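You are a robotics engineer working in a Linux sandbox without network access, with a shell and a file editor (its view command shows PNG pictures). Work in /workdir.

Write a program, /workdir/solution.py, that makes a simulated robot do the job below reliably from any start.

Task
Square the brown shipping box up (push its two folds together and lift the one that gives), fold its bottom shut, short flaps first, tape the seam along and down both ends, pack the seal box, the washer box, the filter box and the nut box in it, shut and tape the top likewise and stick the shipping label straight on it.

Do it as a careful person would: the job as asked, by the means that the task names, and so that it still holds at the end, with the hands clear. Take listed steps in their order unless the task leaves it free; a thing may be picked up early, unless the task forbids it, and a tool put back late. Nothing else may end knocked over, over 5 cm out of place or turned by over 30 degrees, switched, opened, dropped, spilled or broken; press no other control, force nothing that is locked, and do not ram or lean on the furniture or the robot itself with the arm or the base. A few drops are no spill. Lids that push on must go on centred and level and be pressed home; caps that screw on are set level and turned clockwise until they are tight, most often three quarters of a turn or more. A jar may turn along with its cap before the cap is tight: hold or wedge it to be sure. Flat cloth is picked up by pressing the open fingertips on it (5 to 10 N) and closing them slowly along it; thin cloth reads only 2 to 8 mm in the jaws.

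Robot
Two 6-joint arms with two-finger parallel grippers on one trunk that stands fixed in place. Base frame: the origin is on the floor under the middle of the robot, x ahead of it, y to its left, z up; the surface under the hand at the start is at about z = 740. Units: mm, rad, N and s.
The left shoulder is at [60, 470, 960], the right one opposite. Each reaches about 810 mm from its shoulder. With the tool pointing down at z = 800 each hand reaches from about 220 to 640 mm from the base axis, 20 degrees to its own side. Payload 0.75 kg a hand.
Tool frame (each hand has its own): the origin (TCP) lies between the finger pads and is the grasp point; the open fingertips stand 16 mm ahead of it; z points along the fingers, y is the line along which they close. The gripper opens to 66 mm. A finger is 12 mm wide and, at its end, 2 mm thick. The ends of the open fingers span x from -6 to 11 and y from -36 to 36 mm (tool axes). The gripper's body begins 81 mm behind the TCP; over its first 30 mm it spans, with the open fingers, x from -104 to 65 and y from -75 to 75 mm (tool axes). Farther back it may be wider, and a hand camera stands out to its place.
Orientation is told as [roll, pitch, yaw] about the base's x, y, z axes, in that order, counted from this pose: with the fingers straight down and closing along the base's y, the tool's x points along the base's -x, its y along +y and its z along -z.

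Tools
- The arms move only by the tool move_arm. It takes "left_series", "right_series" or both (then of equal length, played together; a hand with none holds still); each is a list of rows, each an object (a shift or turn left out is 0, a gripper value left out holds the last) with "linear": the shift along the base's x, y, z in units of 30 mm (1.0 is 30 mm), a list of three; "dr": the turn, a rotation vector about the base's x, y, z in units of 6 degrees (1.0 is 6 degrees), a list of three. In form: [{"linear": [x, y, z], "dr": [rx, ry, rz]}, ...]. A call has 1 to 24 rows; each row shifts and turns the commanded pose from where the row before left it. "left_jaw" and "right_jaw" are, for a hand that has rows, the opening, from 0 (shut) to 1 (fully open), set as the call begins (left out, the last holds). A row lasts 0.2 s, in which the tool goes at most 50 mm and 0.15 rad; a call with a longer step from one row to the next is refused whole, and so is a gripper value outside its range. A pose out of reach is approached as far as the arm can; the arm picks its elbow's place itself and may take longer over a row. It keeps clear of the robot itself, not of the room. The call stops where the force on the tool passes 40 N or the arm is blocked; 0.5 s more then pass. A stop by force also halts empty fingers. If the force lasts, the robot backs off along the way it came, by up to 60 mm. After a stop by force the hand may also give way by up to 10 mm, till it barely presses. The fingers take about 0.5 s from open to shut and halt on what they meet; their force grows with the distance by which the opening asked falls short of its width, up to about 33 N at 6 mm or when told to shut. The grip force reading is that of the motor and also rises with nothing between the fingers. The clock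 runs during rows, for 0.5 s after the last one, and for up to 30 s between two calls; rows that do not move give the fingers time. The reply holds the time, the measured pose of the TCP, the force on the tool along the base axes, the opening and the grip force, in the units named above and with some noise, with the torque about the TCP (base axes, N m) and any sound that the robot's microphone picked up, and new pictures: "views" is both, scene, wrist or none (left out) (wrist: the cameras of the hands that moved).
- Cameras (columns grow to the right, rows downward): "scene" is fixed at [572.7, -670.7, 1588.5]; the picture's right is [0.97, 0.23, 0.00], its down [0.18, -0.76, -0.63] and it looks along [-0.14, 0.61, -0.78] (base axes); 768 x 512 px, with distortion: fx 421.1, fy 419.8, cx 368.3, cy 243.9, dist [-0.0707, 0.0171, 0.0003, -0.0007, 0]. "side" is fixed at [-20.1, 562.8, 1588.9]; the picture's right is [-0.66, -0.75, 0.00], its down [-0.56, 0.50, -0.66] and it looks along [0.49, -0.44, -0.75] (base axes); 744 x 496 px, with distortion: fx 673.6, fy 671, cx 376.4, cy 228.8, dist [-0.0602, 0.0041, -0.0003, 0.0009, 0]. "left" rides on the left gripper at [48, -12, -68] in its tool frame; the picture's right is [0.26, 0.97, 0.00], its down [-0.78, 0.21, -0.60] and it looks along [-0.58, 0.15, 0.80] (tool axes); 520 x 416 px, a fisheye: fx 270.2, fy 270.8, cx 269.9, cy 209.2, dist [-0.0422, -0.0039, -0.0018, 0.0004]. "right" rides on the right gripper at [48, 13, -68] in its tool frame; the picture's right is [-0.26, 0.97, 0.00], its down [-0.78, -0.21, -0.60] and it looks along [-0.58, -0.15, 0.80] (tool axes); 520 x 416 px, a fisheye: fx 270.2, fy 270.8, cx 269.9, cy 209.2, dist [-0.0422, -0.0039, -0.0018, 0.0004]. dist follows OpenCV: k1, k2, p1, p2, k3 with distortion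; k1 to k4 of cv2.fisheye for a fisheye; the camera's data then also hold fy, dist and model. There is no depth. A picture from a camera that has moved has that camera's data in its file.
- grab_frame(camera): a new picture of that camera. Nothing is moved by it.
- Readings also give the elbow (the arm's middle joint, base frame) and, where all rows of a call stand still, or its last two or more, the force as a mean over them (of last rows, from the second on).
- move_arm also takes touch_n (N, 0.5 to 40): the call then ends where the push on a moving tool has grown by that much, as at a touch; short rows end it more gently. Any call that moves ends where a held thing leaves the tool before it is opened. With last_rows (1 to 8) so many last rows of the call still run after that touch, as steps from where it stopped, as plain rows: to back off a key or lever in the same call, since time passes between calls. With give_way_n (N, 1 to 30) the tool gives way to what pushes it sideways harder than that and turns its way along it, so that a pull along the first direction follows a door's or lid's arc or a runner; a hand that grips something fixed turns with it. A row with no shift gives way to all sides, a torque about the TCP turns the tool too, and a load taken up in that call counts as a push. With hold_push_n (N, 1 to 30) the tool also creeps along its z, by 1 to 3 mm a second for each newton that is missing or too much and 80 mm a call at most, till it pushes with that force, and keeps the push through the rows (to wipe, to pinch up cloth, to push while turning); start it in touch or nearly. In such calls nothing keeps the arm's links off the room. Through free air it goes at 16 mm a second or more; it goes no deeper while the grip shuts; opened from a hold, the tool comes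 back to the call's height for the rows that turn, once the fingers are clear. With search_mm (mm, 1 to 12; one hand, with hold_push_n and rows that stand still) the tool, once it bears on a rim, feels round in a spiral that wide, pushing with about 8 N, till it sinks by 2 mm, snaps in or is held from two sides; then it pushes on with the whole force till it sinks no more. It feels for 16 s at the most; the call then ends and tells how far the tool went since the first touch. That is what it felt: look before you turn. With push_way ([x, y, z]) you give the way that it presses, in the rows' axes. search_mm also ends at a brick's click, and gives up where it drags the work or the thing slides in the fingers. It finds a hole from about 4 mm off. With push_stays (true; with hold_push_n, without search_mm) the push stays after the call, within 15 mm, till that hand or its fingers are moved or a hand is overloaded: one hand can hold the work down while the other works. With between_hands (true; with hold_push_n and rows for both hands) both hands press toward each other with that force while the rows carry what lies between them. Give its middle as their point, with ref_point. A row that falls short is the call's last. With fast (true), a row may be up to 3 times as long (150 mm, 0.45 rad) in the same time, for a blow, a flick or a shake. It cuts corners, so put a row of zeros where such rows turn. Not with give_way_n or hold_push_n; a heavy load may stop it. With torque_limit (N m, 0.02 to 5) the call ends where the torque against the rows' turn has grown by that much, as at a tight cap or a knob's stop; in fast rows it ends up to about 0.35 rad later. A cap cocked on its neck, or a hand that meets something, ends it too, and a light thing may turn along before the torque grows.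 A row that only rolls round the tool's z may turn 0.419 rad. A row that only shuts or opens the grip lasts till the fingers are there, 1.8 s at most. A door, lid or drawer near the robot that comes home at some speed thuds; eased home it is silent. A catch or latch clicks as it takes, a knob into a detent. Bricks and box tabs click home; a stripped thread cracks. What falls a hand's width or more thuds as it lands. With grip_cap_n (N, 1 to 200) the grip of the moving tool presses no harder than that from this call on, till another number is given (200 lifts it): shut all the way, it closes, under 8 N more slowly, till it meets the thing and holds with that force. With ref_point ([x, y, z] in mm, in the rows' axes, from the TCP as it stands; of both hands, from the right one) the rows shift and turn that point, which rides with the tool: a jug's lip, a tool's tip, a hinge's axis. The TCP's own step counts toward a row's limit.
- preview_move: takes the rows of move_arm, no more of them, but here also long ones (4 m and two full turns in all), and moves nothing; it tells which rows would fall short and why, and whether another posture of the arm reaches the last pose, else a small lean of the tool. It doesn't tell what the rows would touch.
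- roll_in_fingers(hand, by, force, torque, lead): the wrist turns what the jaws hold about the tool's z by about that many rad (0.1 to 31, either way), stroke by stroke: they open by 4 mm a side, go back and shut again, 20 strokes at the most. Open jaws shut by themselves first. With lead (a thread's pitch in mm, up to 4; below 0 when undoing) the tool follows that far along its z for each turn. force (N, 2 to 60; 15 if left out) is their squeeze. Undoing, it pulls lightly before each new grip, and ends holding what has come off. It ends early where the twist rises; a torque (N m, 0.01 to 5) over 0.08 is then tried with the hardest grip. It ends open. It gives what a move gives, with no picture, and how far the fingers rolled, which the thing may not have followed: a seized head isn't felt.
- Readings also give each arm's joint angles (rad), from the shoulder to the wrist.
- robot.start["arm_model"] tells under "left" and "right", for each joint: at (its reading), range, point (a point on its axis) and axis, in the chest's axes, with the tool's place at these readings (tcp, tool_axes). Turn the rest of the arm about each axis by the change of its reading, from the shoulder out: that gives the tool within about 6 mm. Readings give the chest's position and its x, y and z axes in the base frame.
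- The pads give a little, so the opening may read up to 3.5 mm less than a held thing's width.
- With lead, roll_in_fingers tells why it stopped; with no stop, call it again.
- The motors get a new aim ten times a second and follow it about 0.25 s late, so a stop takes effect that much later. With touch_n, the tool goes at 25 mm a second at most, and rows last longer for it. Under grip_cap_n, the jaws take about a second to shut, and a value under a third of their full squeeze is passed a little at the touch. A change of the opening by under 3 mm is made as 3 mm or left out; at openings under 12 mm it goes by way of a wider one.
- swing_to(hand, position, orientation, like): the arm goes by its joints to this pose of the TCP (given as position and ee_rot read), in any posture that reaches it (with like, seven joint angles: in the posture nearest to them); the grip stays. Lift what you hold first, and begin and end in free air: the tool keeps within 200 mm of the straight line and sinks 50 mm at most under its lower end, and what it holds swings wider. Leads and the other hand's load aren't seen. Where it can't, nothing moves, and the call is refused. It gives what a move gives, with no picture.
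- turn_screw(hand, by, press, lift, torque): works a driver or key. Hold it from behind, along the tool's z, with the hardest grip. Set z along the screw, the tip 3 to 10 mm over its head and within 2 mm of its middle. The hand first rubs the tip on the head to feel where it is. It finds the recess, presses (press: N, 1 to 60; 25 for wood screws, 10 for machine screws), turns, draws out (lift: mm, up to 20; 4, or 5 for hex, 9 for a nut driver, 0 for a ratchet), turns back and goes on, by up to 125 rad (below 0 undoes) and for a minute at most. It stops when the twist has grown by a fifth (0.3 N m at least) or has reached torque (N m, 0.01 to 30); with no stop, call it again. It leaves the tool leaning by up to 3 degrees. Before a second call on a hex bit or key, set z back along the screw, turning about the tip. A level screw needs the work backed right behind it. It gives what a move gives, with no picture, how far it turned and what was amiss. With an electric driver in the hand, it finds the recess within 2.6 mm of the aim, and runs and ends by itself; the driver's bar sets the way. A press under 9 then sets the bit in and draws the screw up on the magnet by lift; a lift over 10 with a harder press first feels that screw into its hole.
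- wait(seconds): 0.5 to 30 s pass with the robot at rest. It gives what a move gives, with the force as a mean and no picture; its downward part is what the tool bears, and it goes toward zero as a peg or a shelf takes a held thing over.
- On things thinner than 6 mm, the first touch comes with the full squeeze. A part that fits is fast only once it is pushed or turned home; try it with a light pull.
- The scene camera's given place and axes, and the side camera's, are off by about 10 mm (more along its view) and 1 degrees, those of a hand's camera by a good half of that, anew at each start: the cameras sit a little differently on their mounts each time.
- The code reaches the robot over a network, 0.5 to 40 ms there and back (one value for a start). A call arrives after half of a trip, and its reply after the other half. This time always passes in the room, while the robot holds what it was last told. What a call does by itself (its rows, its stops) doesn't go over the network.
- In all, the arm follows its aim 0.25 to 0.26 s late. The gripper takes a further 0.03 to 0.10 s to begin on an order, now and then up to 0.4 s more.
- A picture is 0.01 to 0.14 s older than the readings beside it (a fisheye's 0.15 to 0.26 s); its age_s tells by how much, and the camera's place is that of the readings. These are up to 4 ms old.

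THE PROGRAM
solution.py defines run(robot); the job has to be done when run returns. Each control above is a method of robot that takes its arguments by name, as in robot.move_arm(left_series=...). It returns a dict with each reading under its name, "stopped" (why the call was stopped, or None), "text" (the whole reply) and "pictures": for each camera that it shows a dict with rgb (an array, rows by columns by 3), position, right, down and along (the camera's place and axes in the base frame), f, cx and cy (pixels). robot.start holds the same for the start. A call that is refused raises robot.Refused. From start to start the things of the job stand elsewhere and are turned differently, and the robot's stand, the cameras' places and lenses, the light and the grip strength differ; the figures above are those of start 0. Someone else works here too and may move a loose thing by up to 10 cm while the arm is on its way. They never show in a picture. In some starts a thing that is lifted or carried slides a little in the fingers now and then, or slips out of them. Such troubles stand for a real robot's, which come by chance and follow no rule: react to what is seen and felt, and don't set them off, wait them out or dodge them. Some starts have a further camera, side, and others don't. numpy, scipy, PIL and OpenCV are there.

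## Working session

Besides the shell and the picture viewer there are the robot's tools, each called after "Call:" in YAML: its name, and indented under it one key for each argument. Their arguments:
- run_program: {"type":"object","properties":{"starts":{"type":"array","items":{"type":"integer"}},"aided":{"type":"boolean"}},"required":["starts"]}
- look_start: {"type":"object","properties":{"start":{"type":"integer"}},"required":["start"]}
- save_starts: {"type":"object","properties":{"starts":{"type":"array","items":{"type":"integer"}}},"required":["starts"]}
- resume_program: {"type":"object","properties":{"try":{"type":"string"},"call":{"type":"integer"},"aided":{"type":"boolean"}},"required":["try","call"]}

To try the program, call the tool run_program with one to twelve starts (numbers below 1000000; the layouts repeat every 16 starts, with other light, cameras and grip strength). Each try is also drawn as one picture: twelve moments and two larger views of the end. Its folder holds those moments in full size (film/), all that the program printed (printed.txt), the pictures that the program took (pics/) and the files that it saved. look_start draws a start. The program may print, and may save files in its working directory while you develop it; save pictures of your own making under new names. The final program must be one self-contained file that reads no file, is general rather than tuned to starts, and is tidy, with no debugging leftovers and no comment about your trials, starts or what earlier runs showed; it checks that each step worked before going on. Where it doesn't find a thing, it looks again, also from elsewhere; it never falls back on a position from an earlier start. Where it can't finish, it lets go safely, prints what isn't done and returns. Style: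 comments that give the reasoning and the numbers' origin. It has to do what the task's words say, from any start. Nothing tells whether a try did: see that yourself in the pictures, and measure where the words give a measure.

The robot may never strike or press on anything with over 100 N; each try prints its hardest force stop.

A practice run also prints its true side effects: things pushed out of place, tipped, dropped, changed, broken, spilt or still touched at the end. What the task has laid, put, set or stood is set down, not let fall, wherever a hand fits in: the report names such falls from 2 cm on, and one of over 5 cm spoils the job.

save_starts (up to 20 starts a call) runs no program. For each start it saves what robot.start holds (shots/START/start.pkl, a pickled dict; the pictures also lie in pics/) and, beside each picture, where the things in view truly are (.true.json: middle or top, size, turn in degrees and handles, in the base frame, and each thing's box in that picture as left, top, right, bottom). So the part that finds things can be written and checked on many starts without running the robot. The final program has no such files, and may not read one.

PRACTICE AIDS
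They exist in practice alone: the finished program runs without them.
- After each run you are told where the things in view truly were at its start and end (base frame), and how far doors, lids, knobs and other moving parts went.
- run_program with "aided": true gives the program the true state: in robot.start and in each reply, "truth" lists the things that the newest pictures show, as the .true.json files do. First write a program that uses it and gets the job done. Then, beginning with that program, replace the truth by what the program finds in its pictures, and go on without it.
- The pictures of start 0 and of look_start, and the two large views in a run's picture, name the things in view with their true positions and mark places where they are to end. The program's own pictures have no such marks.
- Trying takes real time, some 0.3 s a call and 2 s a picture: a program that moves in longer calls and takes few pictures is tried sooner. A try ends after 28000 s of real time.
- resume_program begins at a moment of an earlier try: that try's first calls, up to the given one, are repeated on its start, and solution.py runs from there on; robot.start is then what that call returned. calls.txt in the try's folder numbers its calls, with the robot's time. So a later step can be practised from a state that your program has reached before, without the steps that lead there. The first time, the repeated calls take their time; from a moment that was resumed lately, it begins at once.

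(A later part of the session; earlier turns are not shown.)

```bash
cd /workdir && cat src/goods.py src/packing.py src/labelling.py src/main.py src/head.txt; cat solution.py; cat dev2.py
```

```text
from turning import *

# Length, width and height (mm) of the small boxes, and the hue of the coloured half of their faces.
ITEMS = {'seal': (75, 56, 36), 'washer': (80, 50, 40), 'filter': (70, 45, 34), 'nut': (80, 52, 38)}
HUES = {'seal': vec(0.75, -0.9), 'washer': vec(-0.8, 0.7), 'filter': vec(-0.75, -0.45), 'nut': vec(1.2, -0.15)}
ORDER_BOARD = TABLE + 6
LABEL_HALF, FEEDER = vec(57, 38, 0.2), TABLE + 81


class Sighting:
    """A thing with a level, oblong top, as one picture shows it: the middle of the top, with x along it."""

    def __init__(self, view, paint, half, score, pose, rise):
        body = rigid([((0, 0, -half[2]), 0, half)], pose)
        fit = Fit([view], [paint], body, np.zeros(6), [8, 8, rise, 0, 0, 8], reaches=(10, 6, 4, 3), spacing=4)
        self.pose, self.half = adjusted(pose, fit.x), half
        self.score, self.fit, self.found, self.x = score, fit, fit.found, np.r_[self.pose.p, azimuth_of(self.pose.R[:, 0])]
        # Print and lettering leave about half of the match, and shaded sides a part of the outline.
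        self.quality = min(score / 0.3, fit.quality / 0.5, 1)


def fit_item(view, name, centre, reach, size):
    """The item's top is half coloured, with white letters, and half white."""
    own, white, half = view.coloured(HUES[name]), view.white(), vec(*size) / 2
    filled = cv2.morphologyEx(own, cv2.MORPH_CLOSE, np.ones((7, 7)))
    patches = [(filled, lambda u, v: inside(u, v) & (v > 0)), (white, lambda u, v: inside(u, v) & (v < 0)),
               (1 - white, lambda u, v: border(u, v) & (v < 0))]
    score, pose = best_match(view, centre, reach, half[:2], patches, range(0, 360, 10))
    return Sighting(view, np.maximum(own, white), half, score, pose, 3)


def fit_label(view, centre, reach, yaws):
    white = view.white()
    score, pose = best_match(view, centre, reach, LABEL_HALF[:2], [(white, inside), (1 - white, border)], yaws)
    return Sighting(view, white, LABEL_HALF, score, pose, 1)
from goods import *

FLOOR = -98.5
# Places in the box: x, y, height of the underside over the floor, azimuth and lean. They leave the ends free, where
# the short flaps have to dip in, and the nut box lies across two others.
SLOTS = {'seal': (23, -32, 0, -90, -6), 'washer': (0, 41, 0, 0, 15), 'filter': (-34, -32, 3, -90, 6), 'nut': (0, -28, 36, -90, 0)}
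# The hand in the axes of an item, whose origin is the middle of its top.
ITEM_GRIP = tip_pose(vec(0, 0, -13), hand_axes(0, 76), TIP)


def slot_pose(name):
    x, y, lift, azimuth, lean = SLOTS[name]
    _, width, height = ITEMS[name]
    flat = level([x, y, FLOOR + lift + height + 2], azimuth)
    lean *= np.sign(flat.R[:, 0] @ (X + Y))
    return flat @ Pose().turned(turn(X, lean), vec(0, -np.sign(lean) * width / 2, -height))


def pick_pose(item):
    """Of the two ways round and a few leans, the grip that is most upright and well within reach."""
    def cost(pose, lean):
        q, spare = joints_for('left', pose.shifted(60 * Z))
        return abs(lean) + 2 * max(0, 15 - spare) + 3 * abs(q[5])

    options = [(item @ Pose(R=turn(Z, way) @ turn(X, lean)) @ ITEM_GRIP, lean)
               for way in (0, 180) for lean in (0, 5, -5, 10, -10, 15, -15)]
    return min(options, key=lambda option: cost(*option))[0]


def over_flaps(pose):
    return within_reach('left', Pose([*pose.p[:2], TABLE + 235], pose.R), 5)


def find_item(rig, name):
    centre = vec(490, 380, ORDER_BOARD + ITEMS[name][2])
    return sight(rig, ['left'], centre, lambda views: fit_item(views[0], name, centre, 300, ITEMS[name]),
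                 'the %s box' % name, 380, 86).pose


def pick_item(rig, name):
    item = find_item(rig, name)
    rig.travel(left=over_flaps(pick_pose(item)))
    for _ in range(3):
        rig.reach(left=pick_pose(item).shifted(60 * Z))
        seen = fit_item(rig.look('left')[0], name, item.p, 110, ITEMS[name])
        rig.seen('the %s box' % name, None, seen)
        if seen.quality < 0.7:
            break
        moved, item = np.linalg.norm(seen.pose.p - item.p), seen.pose
        if moved < 15:
            grip = pick_pose(item)
            rig.reach(left=grip.shifted(25 * Z), within=1.5)
            rig.reach(left=grip, step=8)
            rig.move(jaws={'left': 0}, rest=4, grip_cap_n=14)
            rig.move(left=grip.shifted(50 * Z), step=15)
            rig.note('holds', rig.width('left'))
            if abs(rig.width('left') - ITEMS[name][1]) < 7:
                return
            break
    raise Snag('the %s box is not in the fingers' % name)


def place_item(rig, top, name):
    slot = top @ slot_pose(name) @ ITEM_GRIP
    rig.travel(left=[over_flaps(rig.aim['left']), over_flaps(slot)])
    rig.reach(left=slot.shifted(55 * Z), step=20)
    rig.reach(left=slot, step=8, within=2)
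    rig.note('in')
    rig.move(jaws={'left': rig.width('left') + 8}, rest=3)
    rig.move(left=[slot @ Pose(-25 * Z), over_flaps(slot @ Pose(-25 * Z))], step=25, grip_cap_n=200)


def in_box(views, top, name):
    """The area (mm2) of the item's colour that shows through the box's opening, at the height of the item's top."""
    x, y = np.meshgrid(np.arange(-105, 106, 2.0), np.arange(-70, 71, 2.0))
    points = np.stack([x, y, np.full_like(x, slot_pose(name).p[2])], -1)
    areas = []
    for view in views:
        eye = top.inv() @ view.pose.p
        rim = points + (eye - points) * points[..., 2:] / (points[..., 2:] - eye[2])
        through = inside(rim[..., 0] / INNER_L, rim[..., 1] / INNER_W)
        areas.append(4 * (sample(view.coloured(HUES[name]), view.project(top @ points)) * through).sum())
    return max(areas)


def pack_item(job, name):
    rig = job.rig
    for _ in range(4):
        try:
            pick_item(rig, name)
            place_item(rig, job.box.top, name)
        except Snag:
            withdraw(rig, TABLE + 235)
        top = see_box(job).top
        rig.travel(left=vantage('left', top @ slot_pose(name).p, 300, -40, 92))
        area = in_box(rig.look(*HANDS), top, name)
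        rig.note('area', area)
        rig.packed(top)
        if area > 400:
            return
    raise Trouble('the %s box could not be packed' % name)


def pack(job):
    for name in ITEMS:
        pack_item(job, name)
from packing import *

# The label's axes: origin in its middle, x along it and away from the end that overhangs the feeder.
# One finger goes under that end's right corner and one over it.
LABEL_GRIP = tip_pose(vec(-46, -26, 0), turn(Y, 22) @ hand_axes(55, 0, 90), (2, 0, 11))
LABEL_Y = -33.0


def push_out(job):
    """The hand that lays the label reaches back over the robot's platform unless the box stands 395 mm out."""
    rig, top = job.rig, job.box.top
    way = (400 - top.p[0]) / top.R[0, 1]
    if way > 12:
        top = top @ Pose(-ALONG * X)
        rig.travel(right=(top @ back_stop(25)).shifted(70 * Z), jaws={'right': 60})
        rig.reach(right=top @ back_stop(15))
        rig.move(right=top @ back_stop(-way), step=8)
        rig.move(right=(top @ back_stop(25 - way)).shifted(70 * Z))
        job.box.top = job.box.top @ Pose(way * Y)
    see_box(job)


def take_label(job):
    rig, centre = job.rig, job.gun @ vec(-100, -85, 0)
    centre[2] = FEEDER
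    label = sight(rig, ['right'], centre, lambda views: fit_label(views[0], centre, 160, range(-40, 41, 8)),
                  'the label', 230, 88).pose
    grip = (label @ LABEL_GRIP).shifted(4 * Z)
    ready = grip @ Pose(-45 * Z)
    rig.travel(right=ready.shifted(90 * Z), jaws={'right': 30})
    rig.reach(right=ready)
    view, = rig.look('right')
    again = Sighting(view, view.white(), LABEL_HALF, 1, label, 1)
    rig.seen('the label', None, again)
    if again.quality < 0.7 or apart(again.pose, label)[0] > 9:
        raise Snag('the label is not where it was')
    rig.reach(right=grip, step=10)
    rig.move(jaws={'right': 0}, rest=4, grip_cap_n=200)
    rig.move(right=[grip.shifted(45 * Z), grip.shifted(vec(-20, 0, 130))], step=12)


def hanging_label(held):
    """The label as six strips that droop like a beam. Values: shift and turn of the held end, slope of the free one."""
    def shape(v):
        slope = 22 + (v[:, 6:] - 22) * (1 - (1 - np.arange(6) / 5) ** 3)
        R = turns(Y, slope.ravel()).reshape(-1, 6, 3, 3)
        along = R[..., 0] * LABEL_HALF[0] / 3
        return placed(Slabs(np.cumsum(along, 1) - along / 2, R, [LABEL_HALF / [6, 1, 1]] * 6), held, v)
    return shape


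def label_askew(rig):
    """The label sags and turns between the pads. Returns the angle by which its free end hangs to the side."""
    views = rig.look('left')
    held = rig.pose('right') @ LABEL_GRIP.inv() @ Pose([-LABEL_HALF[0], 0, 4])
    fit = locate(views, [views[0].white()], hanging_label(held), [[0, 0, 0, -6, 0, yaw, 42] for yaw in (0, 12, -12)],
                 [6, 6, 3, 5, 4, 10, 10], [15, 15, 0, 0, 0, 25, 0], enough=0.7, spacing=4)
    rig.seen('the label held', views, fit)
    if fit.found < 25:
        raise Snag('the label is not between the fingers')
    first, *_, last = held.inv() @ hanging_label(held)(fit.x[None]).p[0]
    return np.degrees(np.arcsin((last - first)[1] / (LABEL_HALF[0] * 5 / 3)))


def lay_label(job):
    """The free end touches first and sticks; the hand then comes down and back, so that the label lies out flat."""
    rig, top = job.rig, job.box.top @ Pose(LABEL_Y * Y)

    def at(x, z, y=0):
        return top @ Pose([x, y, z]) @ LABEL_GRIP

    rig.travel(right=at(14, 105), left=vantage('left', top @ vec(0, 0, 70), 230, -40, 88))
    rig.reach(right=at(14, 105))
    askew = label_askew(rig)
    rig.note('askew', askew)
    rig.packed(top)
    top = top @ Pose().turned(turn(Z, -askew), vec(*LABEL_GRIP.p[:2], 0))
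    rig.reach(right=at(14, 80))
    rig.reach(right=at(13, 50), step=6)
    rig.reach(right=at(2, 20), step=6)
    rig.move(jaws={'right': 12}, rest=3)
    rig.move(right=at(-3, 25, -30), step=6)
    rig.move(right=at(2, 80, -90), step=12)


def label_on_box(job):
    """The label's pose, if it lies on the box's top."""
    rig, top = job.rig, see_box(job).top
    rig.travel(left=vantage('left', top.p, 280, -40, 92))
    seen = fit_label(rig.look('left')[0], top.p, 70, azimuth_of(top.R[:, 0]) + np.arange(-40, 41, 8))
    rig.seen('the label', None, seen)
    rig.packed(top)
    return level([*seen.pose.p[:2], top.p[2]], azimuth_of(seen.pose.R[:, 0])) if seen.quality > 0.7 else None


def press_label(job, label):
    """Dabs the label down from its middle outward; wiping could shift it before the glue holds."""
    rig, R = job.rig, hand_axes(90, 66)
    park(rig, 'left')
    rig.travel(right=label @ touching(40 * Z, Z, R, 20), jaws={'right': 20})
    for x in (0, 40, -40):
        for y in (0, 27, -27):
            dab = label @ touching(vec(x, y, 0), Z, R, 20)
            rig.move(right=dab.shifted(14 * Z), step=15)
            with suppress(Snag):
                rig.move(right=rig.loaded('right', dab, (-5 * Z, TIP)), step=8)
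            rig.note('dab', (label.inv() @ (rig.pose('right') @ TIP))[2], rig.force('right')[2])
            rig.move(right=dab.shifted(14 * Z), step=15)


def stick_label(job):
    for _ in range(4):
        try:
            push_out(job)
            take_label(job)
            lay_label(job)
        except Snag:
            withdraw(job.rig, job.box.top.p[2] + 115)
        label = label_on_box(job)
        if label:
            break
    else:
        raise Trouble('the label could not be laid on the box')
    press_label(job, label)
    label = label_on_box(job)
    if not label or apart(label, job.box.top)[1] > 7:
        raise Trouble('the label does not lie straight on the box')
from labelling import *


class Job:
    """What is known of the things on the table."""

    def __init__(self, rig):
        self.rig = rig
        self.lying = self.box = self.spot = None
        # Where the gun was seen last, and, while it is in use, where it belongs.
        self.gun = self.home = None


STEPS = (('find the box and the tape gun', survey), ('square the box up', square_box), ('stand it bottom up', stand_up),
         ('fold the bottom shut', fold_flaps), ('tape the bottom', tape_seam), ('turn the box over', turn_over),
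         ('spread the top flaps', open_wide), ('pack the four small boxes', pack), ('fold the top shut', fold_flaps),
         ('tape the top', tape_seam), ('stick the label on', stick_label))


def clear_hands(job):
    with suppress(Snag, Trouble, job.rig.robot.Refused):
        if job.home:
            stow_gun(job)
    with suppress(Snag, job.rig.robot.Refused):
        withdraw(job.rig, TABLE + 300)
        park(job.rig, *HANDS)


def run(robot):
    job = Job(Rig(robot))
    for k, (_, step) in enumerate(STEPS):
        try:
            step(job)
        except (Snag, Trouble, robot.Refused) as why:
            print('Stopped: %s. Not done: %s.' % (why, '; '.join(words for words, _ in STEPS[k:])))
            break
    clear_hands(job)
"""Squares up, shuts, tapes, packs and labels a shipping box with two soft arms and their hand cameras."""
from contextlib import suppress

import cv2
import numpy as np
from scipy.optimize import least_squares
from scipy.spatial.transform import Rotation
import sys,os
sys.path.insert(0,'/workdir')
os.environ['FILM']='1'
from dev2 import *
def run(robot):
    drive(robot,('074_start15','turn_over'),'open_wide')
from dev import *
from seeing import *
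import json,time,traceback
def truth_of(rig): return getattr(rig,'truth',{})
class Spy:
    """passes calls on, keeps the newest truth and counts"""
    def __init__(self,robot): self._r=robot; self.start=robot.start; self.Refused=robot.Refused; self.n=0; self.T={}; self.last=robot.start
    def __getattr__(self,name):
        f=getattr(self._r,name)
        def call(**k):
            r=f(**k); self.n+=1
            if r.get('truth'): self.T.update(things(r)); self.now=things(r)
            if 'left_position' in r: self.last=r
            for l in r.get('text','').split('\n'):
                if l.startswith('heard') and not set(l[7:].split(', '))<={'rip','snap'} or 'slip' in l or 'left the' in l or 'leaves' in l: P('   HEARD',l[:120])
            return r
        return call
class LRig(Rig):
    nlook=0
    def play(self,paths,jaws=None,**o):
        fr=[f for f in traceback.extract_stack() if '/src/' in f.filename and 'motion' not in f.filename or f.filename.endswith('built.py') and f.name not in dir(Rig)]
        at=(fr[-1].name,fr[-1].lineno) if fr else ''
        try: Rig.play(self,paths,jaws,**o)
        except Snag as e:
            P('   STOP',at,str(e)[:70],{h:f0(np.degrees(self.joints(h))) for h in paths}); raise
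        short=[k[:40]+':'+str(v)[:60] for k,v in self.reply.items() if ' hand' in k]
        if short: P('   SHORT',at,short)
    def gunlog(self,T,G):
        import exp3
        K=exp3.gun_pose(self); I=self.robot.T; side='bottom' if T.p[2]>880 else 'top'
        if K is None or 'front %s flap'%side not in I or 'back %s flap'%side not in I: return
        a,b=vec(*I['front %s flap'%side]['centre']),vec(*I['back %s flap'%side]['centre']); yaw=azimuth_of(b-a); yaw=(yaw+32+45)%90-45-32
        B=level([*(a+b)[:2]/2,919.75 if side=='bottom' else 845.5],yaw); g=K.inv()@self.pose('right')
        self.track=getattr(self,'track',[])+['%s%s'%(f0(B.inv()@K.p),'S' if 'snap' in self.reply['text'] else '')]
        if len(self.track)>=22: P('   track',''.join(self.track),'dl %.0f w%.1f'%(np.degrees(np.arctan2(-g.R[2,2],g.R[0,2])),self.width('right'))); self.track=[]
    def rolled(self,F):
        I=things(self.reply); b=I.get('brown shipping box')
        k=[k for k in ('front top flap','back top flap') if k in I]
        if not b or not k: return '?'
        w=I.get('back wall') if k[0][0]=='b' else b
        if not w: return '?'
        d=F.R.T@(vec(*I[k[0]]['centre'])-w['centre']); c=F.inv()@vec(*b['centre'])
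        if os.environ.get('FILM'): self.robot.grab_frame(camera='scene')
        return 'roll %.0f ctr %s F %s %s'%(np.degrees(np.arctan2(d[0],-d[2])),f0(c),f0(F.R.T@self.force('left')),f0(F.R.T@self.force('right')))
    def packed(self,T):
        I=self.robot.T; b=I['inside']; B=level([*b['top'][:2],T.p[2]],b['yaw']); B=B if B.R[0,0]*T.R[0,0]+B.R[1,0]*T.R[1,0]>0 else B@Pose(R=turn(Z,180))
        P('   in box',' '.join('%s %s y%.0f t%d'%(k[:3],f0(B.inv()@vec(*t['centre'])),(t['yaw']-azimuth_of(B.R[:,0])+45)%180-45,t['tilt']) for k,t in I.items() if k in('seal box','washer box','filter box','nut box','shipping label') and np.linalg.norm(vec(*t['centre'])-T.p)<150))
    def griplog(self,G):
        import exp3; self.track=[]
        P('   seen grip',f1(G.p),'delta %.1f'%np.degrees(np.arctan2(-G.R[2,2],G.R[0,2])),'twist %.1f'%np.degrees(np.arcsin(G.R[1,2]))); exp3.true_grip(self)
    def look(self,*hands):
        views=Rig.look(self,*hands); os.makedirs('looks',exist_ok=True); LRig.nlook+=1
        pickle.dump(dict(hands=hands,truth=dict(self.robot.T),t=self.reply['t'],tool={h:(self.pose(h).p,self.pose(h).R) for h in HANDS},
            views=[(dict({k:v for k,v in w.pic.items() if k!='rgb'},png=cv2.imencode('.png',w.rgb)[1]),w.pose.p,w.pose.R,self.slack,self.cast[h]) for h,w in zip(hands,views)]),open('looks/%03d.pk'%LRig.nlook,'wb'))
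        return views
    def seen(self,what,views,fit):
        P('  see#%d'%LRig.nlook,what,'q%.2f n%d'%(fit.quality,fit.found),f0(fit.x),'|',tstr(self.robot.now if hasattr(self.robot,'now') else {},what))
    def note(self,tag,*more):
        if more: return P(tag,*[f1(m) if isinstance(m,np.ndarray) and m.ndim==1 else ('%.1f'%m if isinstance(m,float) else m) for m in more])
        P(tag,' '.join('%s e%s F%s'%(h[0],f0(self.pose(h).p-self.aim[h].p),f0(self.force(h))) for h in HANDS),tstr(things(self.reply),'box'))
def tstr(T,what):
    if 'box' in what and not any(n in what for n in ('seal','washer','filter','nut')):
        b=T.get('brown shipping box',{}); w=T.get('left wall',{}).get('now') or (180-T['back wall']['now'] if 'back wall' in T else -1)
        return '%s y%s t%s c%.0f '%(f0(b.get('centre',[])),b.get('yaw'),b.get('tilt'),w)+' '.join('%s=%.0f'%(k[0]+k.split()[1][0],T[k]['now']) for k in sorted(T,key=lambda k:(k.split()+[''])[1]+k) if k.endswith('flap') and abs(T[k]['now'])>1.5)
    for k,t in T.items():
        if 'centre' in t and k.split()[-2:]==what.split()[-2:] or ('label' in what and 'label' in k): return '%s y%s t%s'%(f0(t['centre']),t['yaw'],t['tilt'])
    return ''
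def load_look(run,n):
    import glob
    d=pickle.load(open(glob.glob('/workdir/runs/%s/looks/%03d.pk'%(run if '_' in run else run+'*',n))[0],'rb')); views=[]
    for pic,p,R,slack,cast in d['views']:
        w=View(dict(pic,rgb=cv2.imdecode(pic['png'],1)),slack,cast); w.pose=Pose(p,R); views.append(w)
    return views,d
NAMES='survey square_box stand_up fold1 tape1 turn_over open_wide pack fold2 tape2 stick_label'.split()
def drive(robot,resume=None,until=None,steps=None):
    """resume: (run folder, step name)"""
    import main
    spy=Spy(robot); job=main.Job(LRig(spy)); steps=steps or list(zip(NAMES,[s for _,s in main.STEPS])); names=[n for n,_ in steps]
    first=0
    if resume:
        S=pickle.load(open('/workdir/runs/%s/ck_%s.pk'%resume,'rb')); job.__dict__.update(S['job']); job.rig.__dict__.update(S['rig']); first=names.index(resume[1]) if resume[1] in names else 0
    try:
        for name,s in steps[first:]+[('end',main.clear_hands)]:
            job.rig.wait(0.5)
            pickle.dump(dict(t=job.rig.reply['t'],job={k:v for k,v in job.__dict__.items() if k!='rig'},rig={k:v for k,v in job.rig.__dict__.items() if k not in('robot','reply','views')}),open('ck_%s.pk'%name,'wb'))
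            P('=== %s t%.0f n%d'%(name,job.rig.reply['t'],spy.n))
            if name==until: break
            s(job)
    except Trouble as e: P('TROUBLE',e)
    except Exception: P(traceback.format_exc()[-900:])
```

```bash
cd /workdir && cat src/vision.py; cat brief; cat build
```

```text
from geo import *

CORNERS = np.array([(x, y, z) for x in (-1, 1) for y in (-1, 1) for z in (-1, 1)], float)


def ramp(value, low, high):
    return np.clip((value - low) / (high - low), 0, 1)


def sample(image, uv):
    uv = uv.astype(np.float32)
    return cv2.remap(image, uv[..., 0], uv[..., 1], cv2.INTER_LINEAR)


class View(Camera):
    """A picture with the colour measures that tell the things apart."""

    def __init__(self, pic, slack, cast=(0.0, 0.0)):
        super().__init__(pic)
        self.pic = pic
        self.slack = np.repeat([slack[0], np.radians(slack[1])], 3)
        self.image = cv2.GaussianBlur(self.rgb.astype(np.float32), (0, 0), 0.8)
        r, g, b = np.moveaxis(np.log(self.image + 6), -1, 0)
        self.red, self.blue = r - g - cast[0], b - g - cast[1]
        self.light = self.image.max(-1)
        self.known = np.maximum(ramp(self.light, 40, 75), ramp(np.abs(r - b), 0.15, 0.3) * ramp(self.light, 12, 25))

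    def showing(self, rgb, slack):
        return View(dict(self.pic, rgb=rgb), slack)

    def cardboard(self):
        return ramp(self.red - self.blue, 0.18, 0.32) * ramp(self.red, -0.02, 0.06) * ramp(self.red, 0.75, 0.55)

    def warm(self):
        """The orange tape and the gun's red."""
        return ramp(self.red - self.blue, 0.68, 0.85)

    def coloured(self, hue):
        """Strong colour of a hue, which is given as the logarithms of red and of blue over green."""
        along = (self.red * hue[0] + self.blue * hue[1]) / (hue @ hue)
        across = np.abs(self.red * hue[1] - self.blue * hue[0]) / (hue @ hue)
        return ramp(along, 0.5, 0.7) * ramp(across / np.maximum(along, 0.1), 0.5, 0.35)

    def white(self):
        return ramp(np.abs(self.red - 0.03), 0.16, 0.1) * ramp(np.abs(self.blue), 0.28, 0.2) * ramp(self.light, 90, 135)

    def table(self):
        return ramp(self.red, -0.05, -0.1) * ramp(self.blue, 0.1, 0.03) * self.known


class Slabs:
    """Cuboids, for any number of hypotheses at once: middles (n, k, 3), axes (n, k, 3, 3), half sizes (k, 3)."""

    def __init__(self, p, R, half):
        self.p, self.R, self.half = p, R, np.asarray(half, float)

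    def moved(self, p, R):
        return Slabs(p[:, None] + np.einsum('nij,nkj->nki', R, self.p), R[:, None] @ self.R, self.half)

    def points(self, index, local):
        return self.p[:, index] + np.einsum('nmij,mj->nmi', self.R[:, index], local)

    def cast(self, eye, rays):
        """Distance along each ray to the first cuboid, and the normal of the face met."""
        o = np.einsum('kij,ki->kj', self.R[0], eye - self.p[0])[:, None]
        d = rays @ self.R[0] + 1e-9
        a, b = (-self.half[:, None] - o) / d, (self.half[:, None] - o) / d
        enter = np.minimum(a, b)
        t = enter.max(-1)
        t[(t > np.maximum(a, b).min(-1)) | (t < 0)] = 1e6
        k, n = t.argmin(0), np.arange(len(rays))
        return t[k, n], self.R[0][k, :, enter[k, n].argmax(-1)]

    def outline(self, eye, spacing, margin):
        """Points of the edges that show from `eye`: cuboid, place in it, outward direction, and whether the edge
        stands against the background."""
        index, local, along = [], [], []
        for k, half in enumerate(self.half):
            o = (eye - self.p[0, k]) @ self.R[0, k]
            for i, j, l in ((0, 1, 2), (1, 2, 0), (2, 0, 1)):
                n = int(2 * half[i] / spacing)
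                for a, b in ((1, 1), (1, -1), (-1, 1), (-1, -1)):
                    if n and (a * o[j] > half[j]) != (b * o[l] > half[l]):
                        q = np.empty((n, 3))
                        q[:, i], q[:, j], q[:, l] = (2 * np.arange(n) + 1 - n) / n * half[i], a * half[j], b * half[l]
                        index += [k] * n
                        local.append(q)
                        along += [self.R[0, k, :, i]] * n
        index, local = np.array(index), np.vstack(local)
        ray = self.points(index, local)[0] - eye
        far = np.linalg.norm(ray, axis=1)
        ray /= far[:, None]
        out = np.cross(ray, along)
        out *= (np.sign((out * (eye - self.p[0, index])).sum(1)) / (np.linalg.norm(out, axis=1) + 1e-9))[:, None]
        near, inner = self.cast(eye, ray - out * (0.3 / far)[:, None])
        beyond, outer = self.cast(eye, ray + out * np.maximum(margin, 4.0 / far)[:, None])
        rim = beyond > 1e5
        step = (beyond > far + 12) | (np.abs((inner * outer).sum(1)) < 0.8)
        keep = (near > far - 3) & (beyond > far - 12) & (rim | step)
        return index[keep], local[keep], out[keep], rim[keep]


class Wire(Slabs):
    """Edges of one rigid thing given point by point: places, directions along the edge, and directions out of it."""

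    def __init__(self, p, R, local, along, out):
        self.p, self.R, self.local, self.along, self.out = p[:, None], R[:, None], local, along, out

    def outline(self, eye, spacing, margin):
        index = np.zeros(len(self.local), int)
        out = np.cross(self.points(index, self.local)[0] - eye, self.along @ self.R[0, 0].T)
        out *= (np.sign((out * (self.out @ self.R[0, 0].T)).sum(1)) / np.linalg.norm(out, axis=1))[:, None]
        return index, self.local, out, index == 0


def strokes(lines, spacing):
    """Points, directions and outward directions of (start, end, outward) lines, as Wire takes them."""
    rows = []
    for start, end, out in lines:
        start, end = vec(*start), vec(*end)
        n = max(1, int(np.linalg.norm(end - start) / spacing))
        rows += [(start + (end - start) * (i + 0.5) / n, unit(end - start), out) for i in range(n)]
    return np.array(rows, float).transpose(1, 0, 2)


def find_edges(view, paint, uv, normal, rim, reach):
    """Along each normal, the offset of the likeliest edge and how far to trust it."""
    steps = np.arange(-reach - 4, reach + 5)
    line = uv[:, None] + steps[:, None] * normal[:, None]
    colour, inside, known = sample(view.image, line), sample(paint, line), sample(view.known, line)
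    change = np.linalg.norm(colour[:, 2:] - colour[:, :-2], axis=-1) / (np.linalg.norm(colour[:, 1:-1], axis=-1) + 30)
    before = np.maximum(inside[:, :-8], inside[:, 2:-6])
    after, seen = np.minimum(inside[:, 8:], inside[:, 6:-2]), np.maximum(known[:, 8:], known[:, 6:-2])
    gate = np.where(rim[:, None], before * (1 - after) * seen, 0.5 * inside[:, :-8] * inside[:, 8:])
    peak = (change[:, 3:-3] >= change[:, 2:-4]) & (change[:, 3:-3] >= change[:, 4:-2])
    trust = gate * ramp(change[:, 3:-3], 0.03, 0.12) * peak
    best = (trust * np.exp(-(steps[4:-4] / reach) ** 2)).argmax(1)
    n = np.arange(len(uv))
    a, b, c = (change[n, best + k] for k in (2, 3, 4))
    return best - reach + np.clip(0.5 * (a - c) / (a - 2 * b + c - 1e-9), -0.5, 0.5), trust[n, best], known[:, reach + 4]


def corrected(pose, error):
    return Pose(pose.p + error[:3], from_rotvec(error[3:]) @ pose.R)


class Fit:
    """Fits a shape's edges to pictures by damped least squares. The cameras' places are let go as well, within
    their slack. `spread` says how far each value may lie from `guess`; 0 holds it."""

    def __init__(self, views, paints, shape, guess, spread, start=None, reaches=(16, 10, 6, 4, 3), spacing=10.0):
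        guess, spread = np.array(guess, float), np.array(spread, float)
        free = np.flatnonzero(spread)
        self.x = np.array(guess if start is None else start, float)
        self.errors = np.zeros((len(views), 6))
        prior = np.concatenate([spread[free]] + [view.slack for view in views]) ** -2.0
        for reach in reaches:
            for _ in range(2):
                J, r, w, self.support = self._linearise(views, paints, shape, free, reach, spacing)
                off = np.r_[(self.x - guess)[free], self.errors.ravel()]
                step = np.zeros(len(prior))
                for scale in (0.6, 0.35, 0.2):
                    # Neighbouring points err together, so each counts as if it were good to 2 pixels only.
                    weight = w / 4 / (1 + ((r - J @ step) / max(0.8, scale * reach)) ** 2) ** 2
                    H = J.T @ (J * weight[:, None]) + np.diag(prior)
                    step = np.linalg.solve(H, J.T @ (weight * r) - prior * off)
                self.x[free] += step[:len(free)]
                self.errors += step[len(free):].reshape(-1, 6)
        self.information = H
        self.found = sum(good for good, _ in self.support)
        self.quality = self.found / (sum(expected for _, expected in self.support) + 5)
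        self.doubt = np.zeros(len(guess))
        self.doubt[free] = np.sqrt(np.diag(np.linalg.inv(H)))[:len(free)]
        self.poses = [corrected(view.pose, e) for view, e in zip(views, self.errors)]

    def _linearise(self, views, paints, shape, free, reach, spacing):
        trials = np.tile(self.x, (len(free) + 1, 1))
        trials[np.arange(1, len(trials)), free] += 0.01
        body = shape(trials)
        rows, offsets, weights, support = [], [], [], []
        self.marks = []  # dev
        for v, (view, paint) in enumerate(zip(views, paints)):
            pose = corrected(view.pose, self.errors[v])
            index, local, out, rim = body.outline(pose.p, spacing, 2 / view.f[0])
            points = body.points(index, local)
            uv = view.project(points[0], pose)
            slope = np.stack([view.project(points[0] + 0.01 * axis, pose) - uv for axis in np.eye(3)], -1) * 100
            tangent = np.einsum('mij,mj->mi', slope, np.cross(out, points[0] - pose.p))
            normal = tangent[:, ::-1] * [1, -1] / (np.linalg.norm(tangent, axis=1, keepdims=True) + 1e-9)
            pull = np.einsum('mi,mij->mj', normal, slope)
            sign = np.sign((pull * out).sum(1))[:, None]
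            normal, pull = normal * sign, pull * sign
            offset, trust, known = find_edges(view, paint, uv, normal, rim, reach)
            J = np.zeros((len(uv), len(free) + 6 * len(views)))
            J[:, :len(free)] = np.einsum('nmi,mi->mn', points[1:] - points[0], pull) * 100
            J[:, len(free) + 6 * v:][:, :6] = np.hstack([-pull, np.cross(pull, points[0] - pose.p)])
            rows.append(J)
            offsets.append(offset)
            weights.append(trust)
            good = (trust > 0.2) & (np.abs(offset) < 2)
            support.append((int((good & rim).sum()), int((rim & (good | (known > 0.7))).sum())))
            self.marks.append((uv, rim, good, trust))  # dev
        return np.vstack(rows), np.concatenate(offsets), np.concatenate(weights), support


def likeliest(views, paints, shape, guess, span):
    """Coarse search within `span` of the guess for the values that put most of the shape on its own colour."""
    maps = [cv2.GaussianBlur(paint - (1 - paint) * view.known, (0, 0), 3) for view, paint in zip(views, paints)]
    half = shape(np.array([guess], float)).half
    index = np.repeat(np.arange(len(half)), 9)
    local = (np.vstack([CORNERS, np.zeros(3)]) * 0.85 * half[:, None]).reshape(-1, 3)
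    random = np.random.default_rng(0)
    trials = guess + random.uniform(-1, 1, (1200, len(guess))) * span
    for scatter in (0.15, 0.07, 0.03, 0.0):
        points = shape(trials).points(index, local)
        score = sum(sample(evidence, view.project(points)).mean(1) for view, evidence in zip(views, maps))
        best = trials[np.argsort(-score)[:12]]
        trials = np.vstack([best, np.repeat(best, 25, 0) + random.normal(0, scatter, (300, len(guess))) * span])
    return best[0]


def locate(views, paints, shape, guesses, spread, span, enough=0.85, spacing=10.0):
    """Fits the shape as it is expected and, while too few of its edges are found, where a search puts it."""
    fits = []
    for search in (False, True):
        for guess in guesses:
            start = likeliest(views, paints, shape, np.array(guess, float), np.array(span)) if search else guess
            fits.append(Fit(views, paints, shape, start, spread, spacing=spacing))
            if fits[-1].quality >= enough:
                return fits[-1]
    return max(fits, key=lambda fit: fit.quality * fit.found)


def best_match(view, centre, reach, half, patches, yaws):
    """Lays a level rectangle of half sizes `half` everywhere within `reach` of the centre and at all the yaws.
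    Each patch is a paint and the part of the rectangle that should have it, as a function of the place (-1 to 1).
    Returns the product of the shares found, and the pose, where it is highest."""
    pitch = 3.0
    x, y = np.meshgrid(*[np.arange(-reach - 80, reach + 80, pitch)] * 2)
    points = centre + np.stack([x, y, 0 * x], -1)
    maps = [sample(paint.astype(np.float32), view.project(points)) for paint, _ in patches]
    size = int(1.3 * np.hypot(*half) / pitch)
    kx, ky = np.meshgrid(*[pitch * np.arange(-size, size + 1)] * 2)
    best = (-1.0, None)
    for yaw in yaws:
        c, s = heading(yaw)[:2]
        parts = [part((c * kx + s * ky) / half[0], (c * ky - s * kx) / half[1]).astype(np.float32) for _, part in patches]
        score = np.prod([cv2.filter2D(paint, -1, part / part.sum()) for paint, part in zip(maps, parts)], 0)
        score[np.maximum(np.abs(x), np.abs(y)) > reach] = 0
        k = np.unravel_index(score.argmax(), score.shape)
        if score[k] > best[0]:
            best = (score[k], Pose(points[k], turn(Z, yaw)))
    return best


def inside(u, v):
    return np.maximum(np.abs(u), np.abs(v)) < 1


def border(u, v):
    return inside(u / 1.25, v / 1.25) & ~inside(u, v)
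#!/usr/bin/env python3
"""brief RUN: the steps with their times, and whatever went wrong"""
import sys,glob,re,os
runs=sorted(os.listdir('/workdir/runs')); pre=sys.argv[1] if len(sys.argv)>1 else runs[-1].split('_')[0]
for d in sorted(glob.glob('/workdir/runs/%s*'%pre),key=lambda d:int(d.split('start')[1])):
    if not os.path.exists(d+'/log.txt'): continue
    L=open(d+'/log.txt').read().split('\n'); out=[]; line=os.path.basename(d)+':'; last=None
    for l in L:
        if l.startswith('==='): line+=' '+l.split()[1]+'@'+l.split()[2][1:]
        elif l.startswith('-- '): line+=' '+{'drag_to_spot':'D','fold_short_flaps':'S','fold_near_flap':'N','fold_far_flap':'F'}.get(l.split()[1],l.split()[1])
        else:
            q=re.search(r'see#\d+ (.*) q([\d.]+)',l)
            bad=any(k in l for k in('STOP','SHORT','HEARD','TROUBLE','Error','File "','SNAG')) or (l.startswith('tape') and '-' in l) or (q and float(q.group(2))<0.7 and 'grip' not in l and not('gun' in l and float(q.group(2))>0.5))
            if bad and l[:60]!=last: out+=[line,'      '+l.strip()[:int(os.environ.get('W',150))]] if line.strip() else ['      '+l.strip()[:int(os.environ.get('W',150))]]; line='  '; last=l[:60]
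    print('\n'.join(out+[line]))
    e=[l for l in L if 'in box' in l]
    if e: print('   ',e[-1].strip())
#!/usr/bin/env python3
"""joins src/*.py into one file without the practice logging"""
import re,sys
order='geo vision shapes motion boxwork seeing squaring closing taping turning goods packing labelling main'.split()
head=open('/workdir/src/head.txt').read(); parts=[]
for m in order:
    L=[l for l in open('/workdir/src/%s.py'%m).read().split('\n') if not re.match(r'(from|import) ',l)
       and not re.search(r'rig\.(note|seen|gunlog|griplog|packed)\(|# dev$',l)]
    parts.append('\n'.join(L).strip('\n'))
out=sys.argv[1] if len(sys.argv)>1 else '/workdir/built.py'
open(out,'w').write(head+'\n\n'+'\n\n\n'.join(parts)+'\n'); compile(open(out).read(),out,'exec'); print(out,len(open(out).readlines()),'lines')
```

Call:
resume_program:
  try: "074_start15"
  call: 364
  aided: true

```text
start 15: the program ran to its end; ended at 602 s after 41 calls; force stops 0; side effects: none; picture: runs/076_start15/film.png
truly, at the start (base frame, mm): brown shipping box middle [489.0, -34.0, 742.0], turned -106.0 degrees; seal box middle [621.0, 311.0, 764.0], turned -173.0 degrees; brown shipping box inside top [446.0, -22.0, 818.0], turned -106.0 degrees; washer box middle [629.0, 211.0, 766.0], turned -178.0 degrees; filter box middle [491.0, 300.0, 763.0], turned -176.0 degrees; nut box middle [499.0, 200.0, 765.0], turned -172.0 degrees; shipping label middle [486.0, -560.0, 821.0], turned -93.0 degrees; wiping cloth middle [474.0, 590.0, 766.0], its own corners [[575.0, 555.0, 742.0], [476.0, 585.0, 741.0], [346.0, 660.0, 741.0], [471.0, 551.0, 781.0]], 17% lying open; brown shipping box back bottom flap middle [363.0, -154.0, 751.0], turned to 0.0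 degrees (shut 90.0, open 0.0); brown shipping box right bottom flap middle [357.0, -189.0, 744.0], turned to -0.0 degrees (shut 90.0, open 0.0); brown shipping box back wall middle [448.0, -178.0, 751.0], turned to 178.0 degrees (shut 90.0, open 0.0); brown shipping box front bottom flap middle [404.0, -10.0, 742.0], turned to 0.0 degrees (shut 90.0, open 0.0); brown shipping box right wall middle [439.0, -212.0, 744.0], turned to 2.0 degrees (shut 90.0, open 0.0); brown shipping box left bottom flap middle [417.0, 23.0, 748.0], turned to 0.0 degrees (shut 90.0, open 0.0); brown shipping box left wall middle [499.0, 0.0, 748.0], turned to 2.0 degrees (shut 90.0, open 0.0); brown shipping box back top flap middle [534.0, -203.0, 751.0], turned to 0.0 degrees (shut 90.0, open 0.0)
truly, at the end (base frame, mm): brown shipping box middle [365.0, -57.0, 853.0], turned 59.0 degrees; seal box middle [621.0, 311.0, 764.0], turned -173.0 degrees; brown shipping box inside top [443.0, -15.0, 856.0], turned 59.0 degrees; washer box middle [629.0, 211.0, 766.0], turned -178.0 degrees; filter box middle [491.0, 300.0, 763.0], turned -176.0 degrees; nut box middle [499.0, 200.0, 765.0], turned -172.0 degrees; shipping label middle [486.0, -560.0, 821.0], turned -93.0 degrees; brown shipping box left top flap middle [331.0, 49.0, 965.0], turned to 0.0 degrees (shut 90.0, open 0.0); brown shipping box left wall middle [403.0, 5.0, 965.0], turned to 87.7 degrees (shut 90.0, open 0.0); brown shipping box left bottom flap middle [443.0, -20.0, 927.0], turned to 89.9 degrees (shut 90.0, open 0.0); brown shipping box front top flap middle [290.0, -11.0, 853.0], turned to 0.7 degrees (shut 90.0, open 0.0); brown shipping box back top flap middle [369.0, 120.0, 854.0], turned to 1.0 degrees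 (shut 90.0, open 0.0); brown shipping box front bottom flap middle [428.0, -51.0, 855.0], turned to 90.2 degrees (shut 90.0, open 0.0); brown shipping box back wall middle [445.0, 74.0, 854.0], turned to 92.3 degrees (shut 90.0, open 0.0); brown shipping box back bottom flap middle [469.0, 15.0, 852.0], turned to 90.2 degrees (shut 90.0, open 0.0)
truly, parts that move: brown shipping box back bottom flap turns from 90 (shut) to 0 (open) degrees: 0 at the start, -3.8 to 90.3 on the way, 90.2 at the end; brown shipping box right bottom flap turns from 90 (shut) to 0 (open) degrees: -0 at the start, -0 to 149.8 on the way, 89.9 at the end; brown shipping box back wall turns from 90 (shut) to 0 (open) degrees: 178 at the start, 45 to 178 on the way, 92.3 at the end; brown shipping box front bottom flap turns from 90 (shut) to 0 (open) degrees: 0 at the start, -3.5 to 90.3 on the way, 90.2 at the end; brown shipping box right wall turns from 90 (shut) to 0 (open) degrees: 2 at the start, 2 to 135 on the way, 87.7 at the end; brown shipping box left bottom flap turns from 90 (shut) to 0 (open) degrees: 0 at the start, 0 to 148.6 on the way, 89.9 at the end; brown shipping box left wall turns from 90 (shut) to 0 (open) degrees: 2 at the start, 2 to 98 on the way, 87.7 at the end; brown shipping box back top flap turns from 90 (shut) to 0 (open) degrees: 0 at the start, -0.9 to 5.6 on the way, 1 at the end
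```

```bash
cd /workdir && cat runs/076_start15/log.txt | cut -c1-200; ls runs/076_start15/pics | head -50; grep -A14 "=== turn_over" runs/071_start0/log.txt | cut -c1-200; cat show.py
```

```text
=== turn_over t551 n1
s 0.00 [-0.7 1.9 -0.1] [-4.3 1.7 0.8] roll 0 ctr [3 -76 2] F [1 9 -3] [-1 -15 -1]
s 0.00 [2.0 1.2 2.5] [-2.6 1.2 2.3] roll 0 ctr [1 -74 1] F [5 8 -5] [3 -3 -8]
s 0.25 [-3.3 -1.8 -2.2] [0.4 0.1 1.2] roll 152 ctr [6 -75 -60] F [10 9 -4] [2 -4 -7]
s 0.50 [-1.6 -0.7 -2.4] [0.1 -0.1 0.4] roll -156 ctr [30 -76 -46] F [9 9 -4] [0 -16 3]
s 0.75 [4.5 3.3 -2.5] [-2.9 0.3 -0.2] roll -113 ctr [37 -73 -24] F [-3 8 2] [1 -16 3]
s 1.00 [-1.3 0.4 -4.1] [3.3 -0.4 0.4] roll -87 ctr [25 -74 -11] F [-6 7 3] [-1 -15 5]
s 1.00 [-4.2 -3.6 -4.1] [3.4 -4.3 -9.9] roll -90 ctr [25 -72 3] F [-2 9 3] [-3 -17 10]
  see#1 the box q0.32 n72 [8 -11 0 1 -0 -3 88 -2 0 -6 6] | [365 -57 853] y59.0 t88 c88 bb=90 fb=90 lb=90 rb=90
  see#2 the box q0.58 n157 [9 -3 0 0 -0 1 91 -0 11 -15 0] | [365 -57 853] y59.0 t88 c88 bb=90 fb=90 lb=90 rb=90
  see#3 the box q0.34 n73 [7 -2 1 0 -0 1 90 -4 32 2 23] | [365 -57 853] y59.0 t88 c88 bb=90 fb=90 lb=90 rb=90
   SHORT ('sight', 38) ['left hand out of reach, approached as fa:row 7 (row 7: joint 5 at its end (1 is at the shoulder); sho']
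  see#4 the box q0.61 n159 [8 -5 0 0 -0 -1 89 -3 2 -17 -0] | [365 -57 853] y59.0 t88 c88 bb=90 fb=90 lb=90
TROUBLE the box was not found
418_scene.json
418_scene.png
420_scene.json
420_scene.png
422_scene.json
422_scene.png
424_scene.json
424_scene.png
426_scene.json
426_scene.png
428_scene.json
428_scene.png
430_scene.json
430_scene.png
436_left.json
436_left.png
437_right.json
437_right.png
440_left.json
440_left.png
441_right.json
441_right.png
444_left.json
444_left.png
445_right.json
445_right.png
448_left.json
448_left.png
449_right.json
449_right.png
=== turn_over t428 n6
s 0.00 [-1.0 -3.1 1.3] [-4.3 -1.1 -4.4]
s 0.00 [0.1 -0.3 3.2] [-0.7 1.4 4.0]
s 0.25 [-2.3 -0.9 0.2] [-0.6 2.1 3.0]
s 0.50 [-0.8 -2.2 0.4] [1.8 -0.7 0.7]
s 0.75 [-0.3 2.5 -4.4] [-3.8 1.2 -0.2]
s 1.00 [-0.0 -0.5 -2.8] [0.9 0.4 1.4]
s 1.00 [-0.4 -1.1 -0.1] [1.1 -0.3 -2.8]
  see#2 the box q0.89 n201 [2 -4 -1 -0 -0 -1 88 1 -0 -1 2] | [347 -48 792] y148.0 t90 c88 fb=90 rb=90
   top [389.7 15.2 844.7] -32.6
=== open_wide t468 n27
splayed l e[-2 -10 7] F[0 -5 7] r e[1 1 1] F[0 4 7] [346 -45 792] y148.0 t90 c88 bb=90 fb=90 rb=90 bt=-92 ft=-93
  see#3 the box q0.90 n205 [1 5 -1 0 -0 -0 88 -0 0 -48 -48] | [350 -42 792] y147.0 t90 c88 fb=90 rb=90 bt=-51 ft=-51
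   top [393.4 19.3 844.1] -33.1
=== pack t490 n41
import sys,glob,json
from tools import *
# usage: show.py run cam idxs(comma, negative ok) [crop x0,y0,x1,y1] [scale] [cols]
run=glob.glob('/workdir/runs/'+sys.argv[1]+'*')[0] if '_' not in sys.argv[1] else '/workdir/runs/'+sys.argv[1]
fs=sorted(glob.glob(run+'/pics/*_%s.png'%sys.argv[2]),key=lambda f:int(f.split('/')[-1].split('_')[0]))
idx=range(len(fs)) if sys.argv[3]=='all' else [int(i) for i in sys.argv[3].split(',')]
ims=[]
for i in idx:
    im=rd(fs[i])
    if len(sys.argv)>4 and sys.argv[4]!='-':
        x0,y0,x1,y1=map(int,sys.argv[4].split(',')); im=im[y0:y1,x0:x1]
    s=float(sys.argv[5]) if len(sys.argv)>5 else 1
    if s!=1: im=cv2.resize(im,None,fx=s,fy=s,interpolation=cv2.INTER_CUBIC if s>1 else cv2.INTER_AREA)
    ims.append(label(gamma(im,0.8),fs[i].split('/')[-1][:-4]))
cols=int(sys.argv[6]) if len(sys.argv)>6 else max(1,min(len(ims),1400//ims[0].shape[1]))
save('/workdir/tmp/v.png',montage(ims,cols))
```

```bash
cd /workdir && ./py show.py 076_start15 scene all 200,30,520,330 1.1 4
```

```text
(no output)
```

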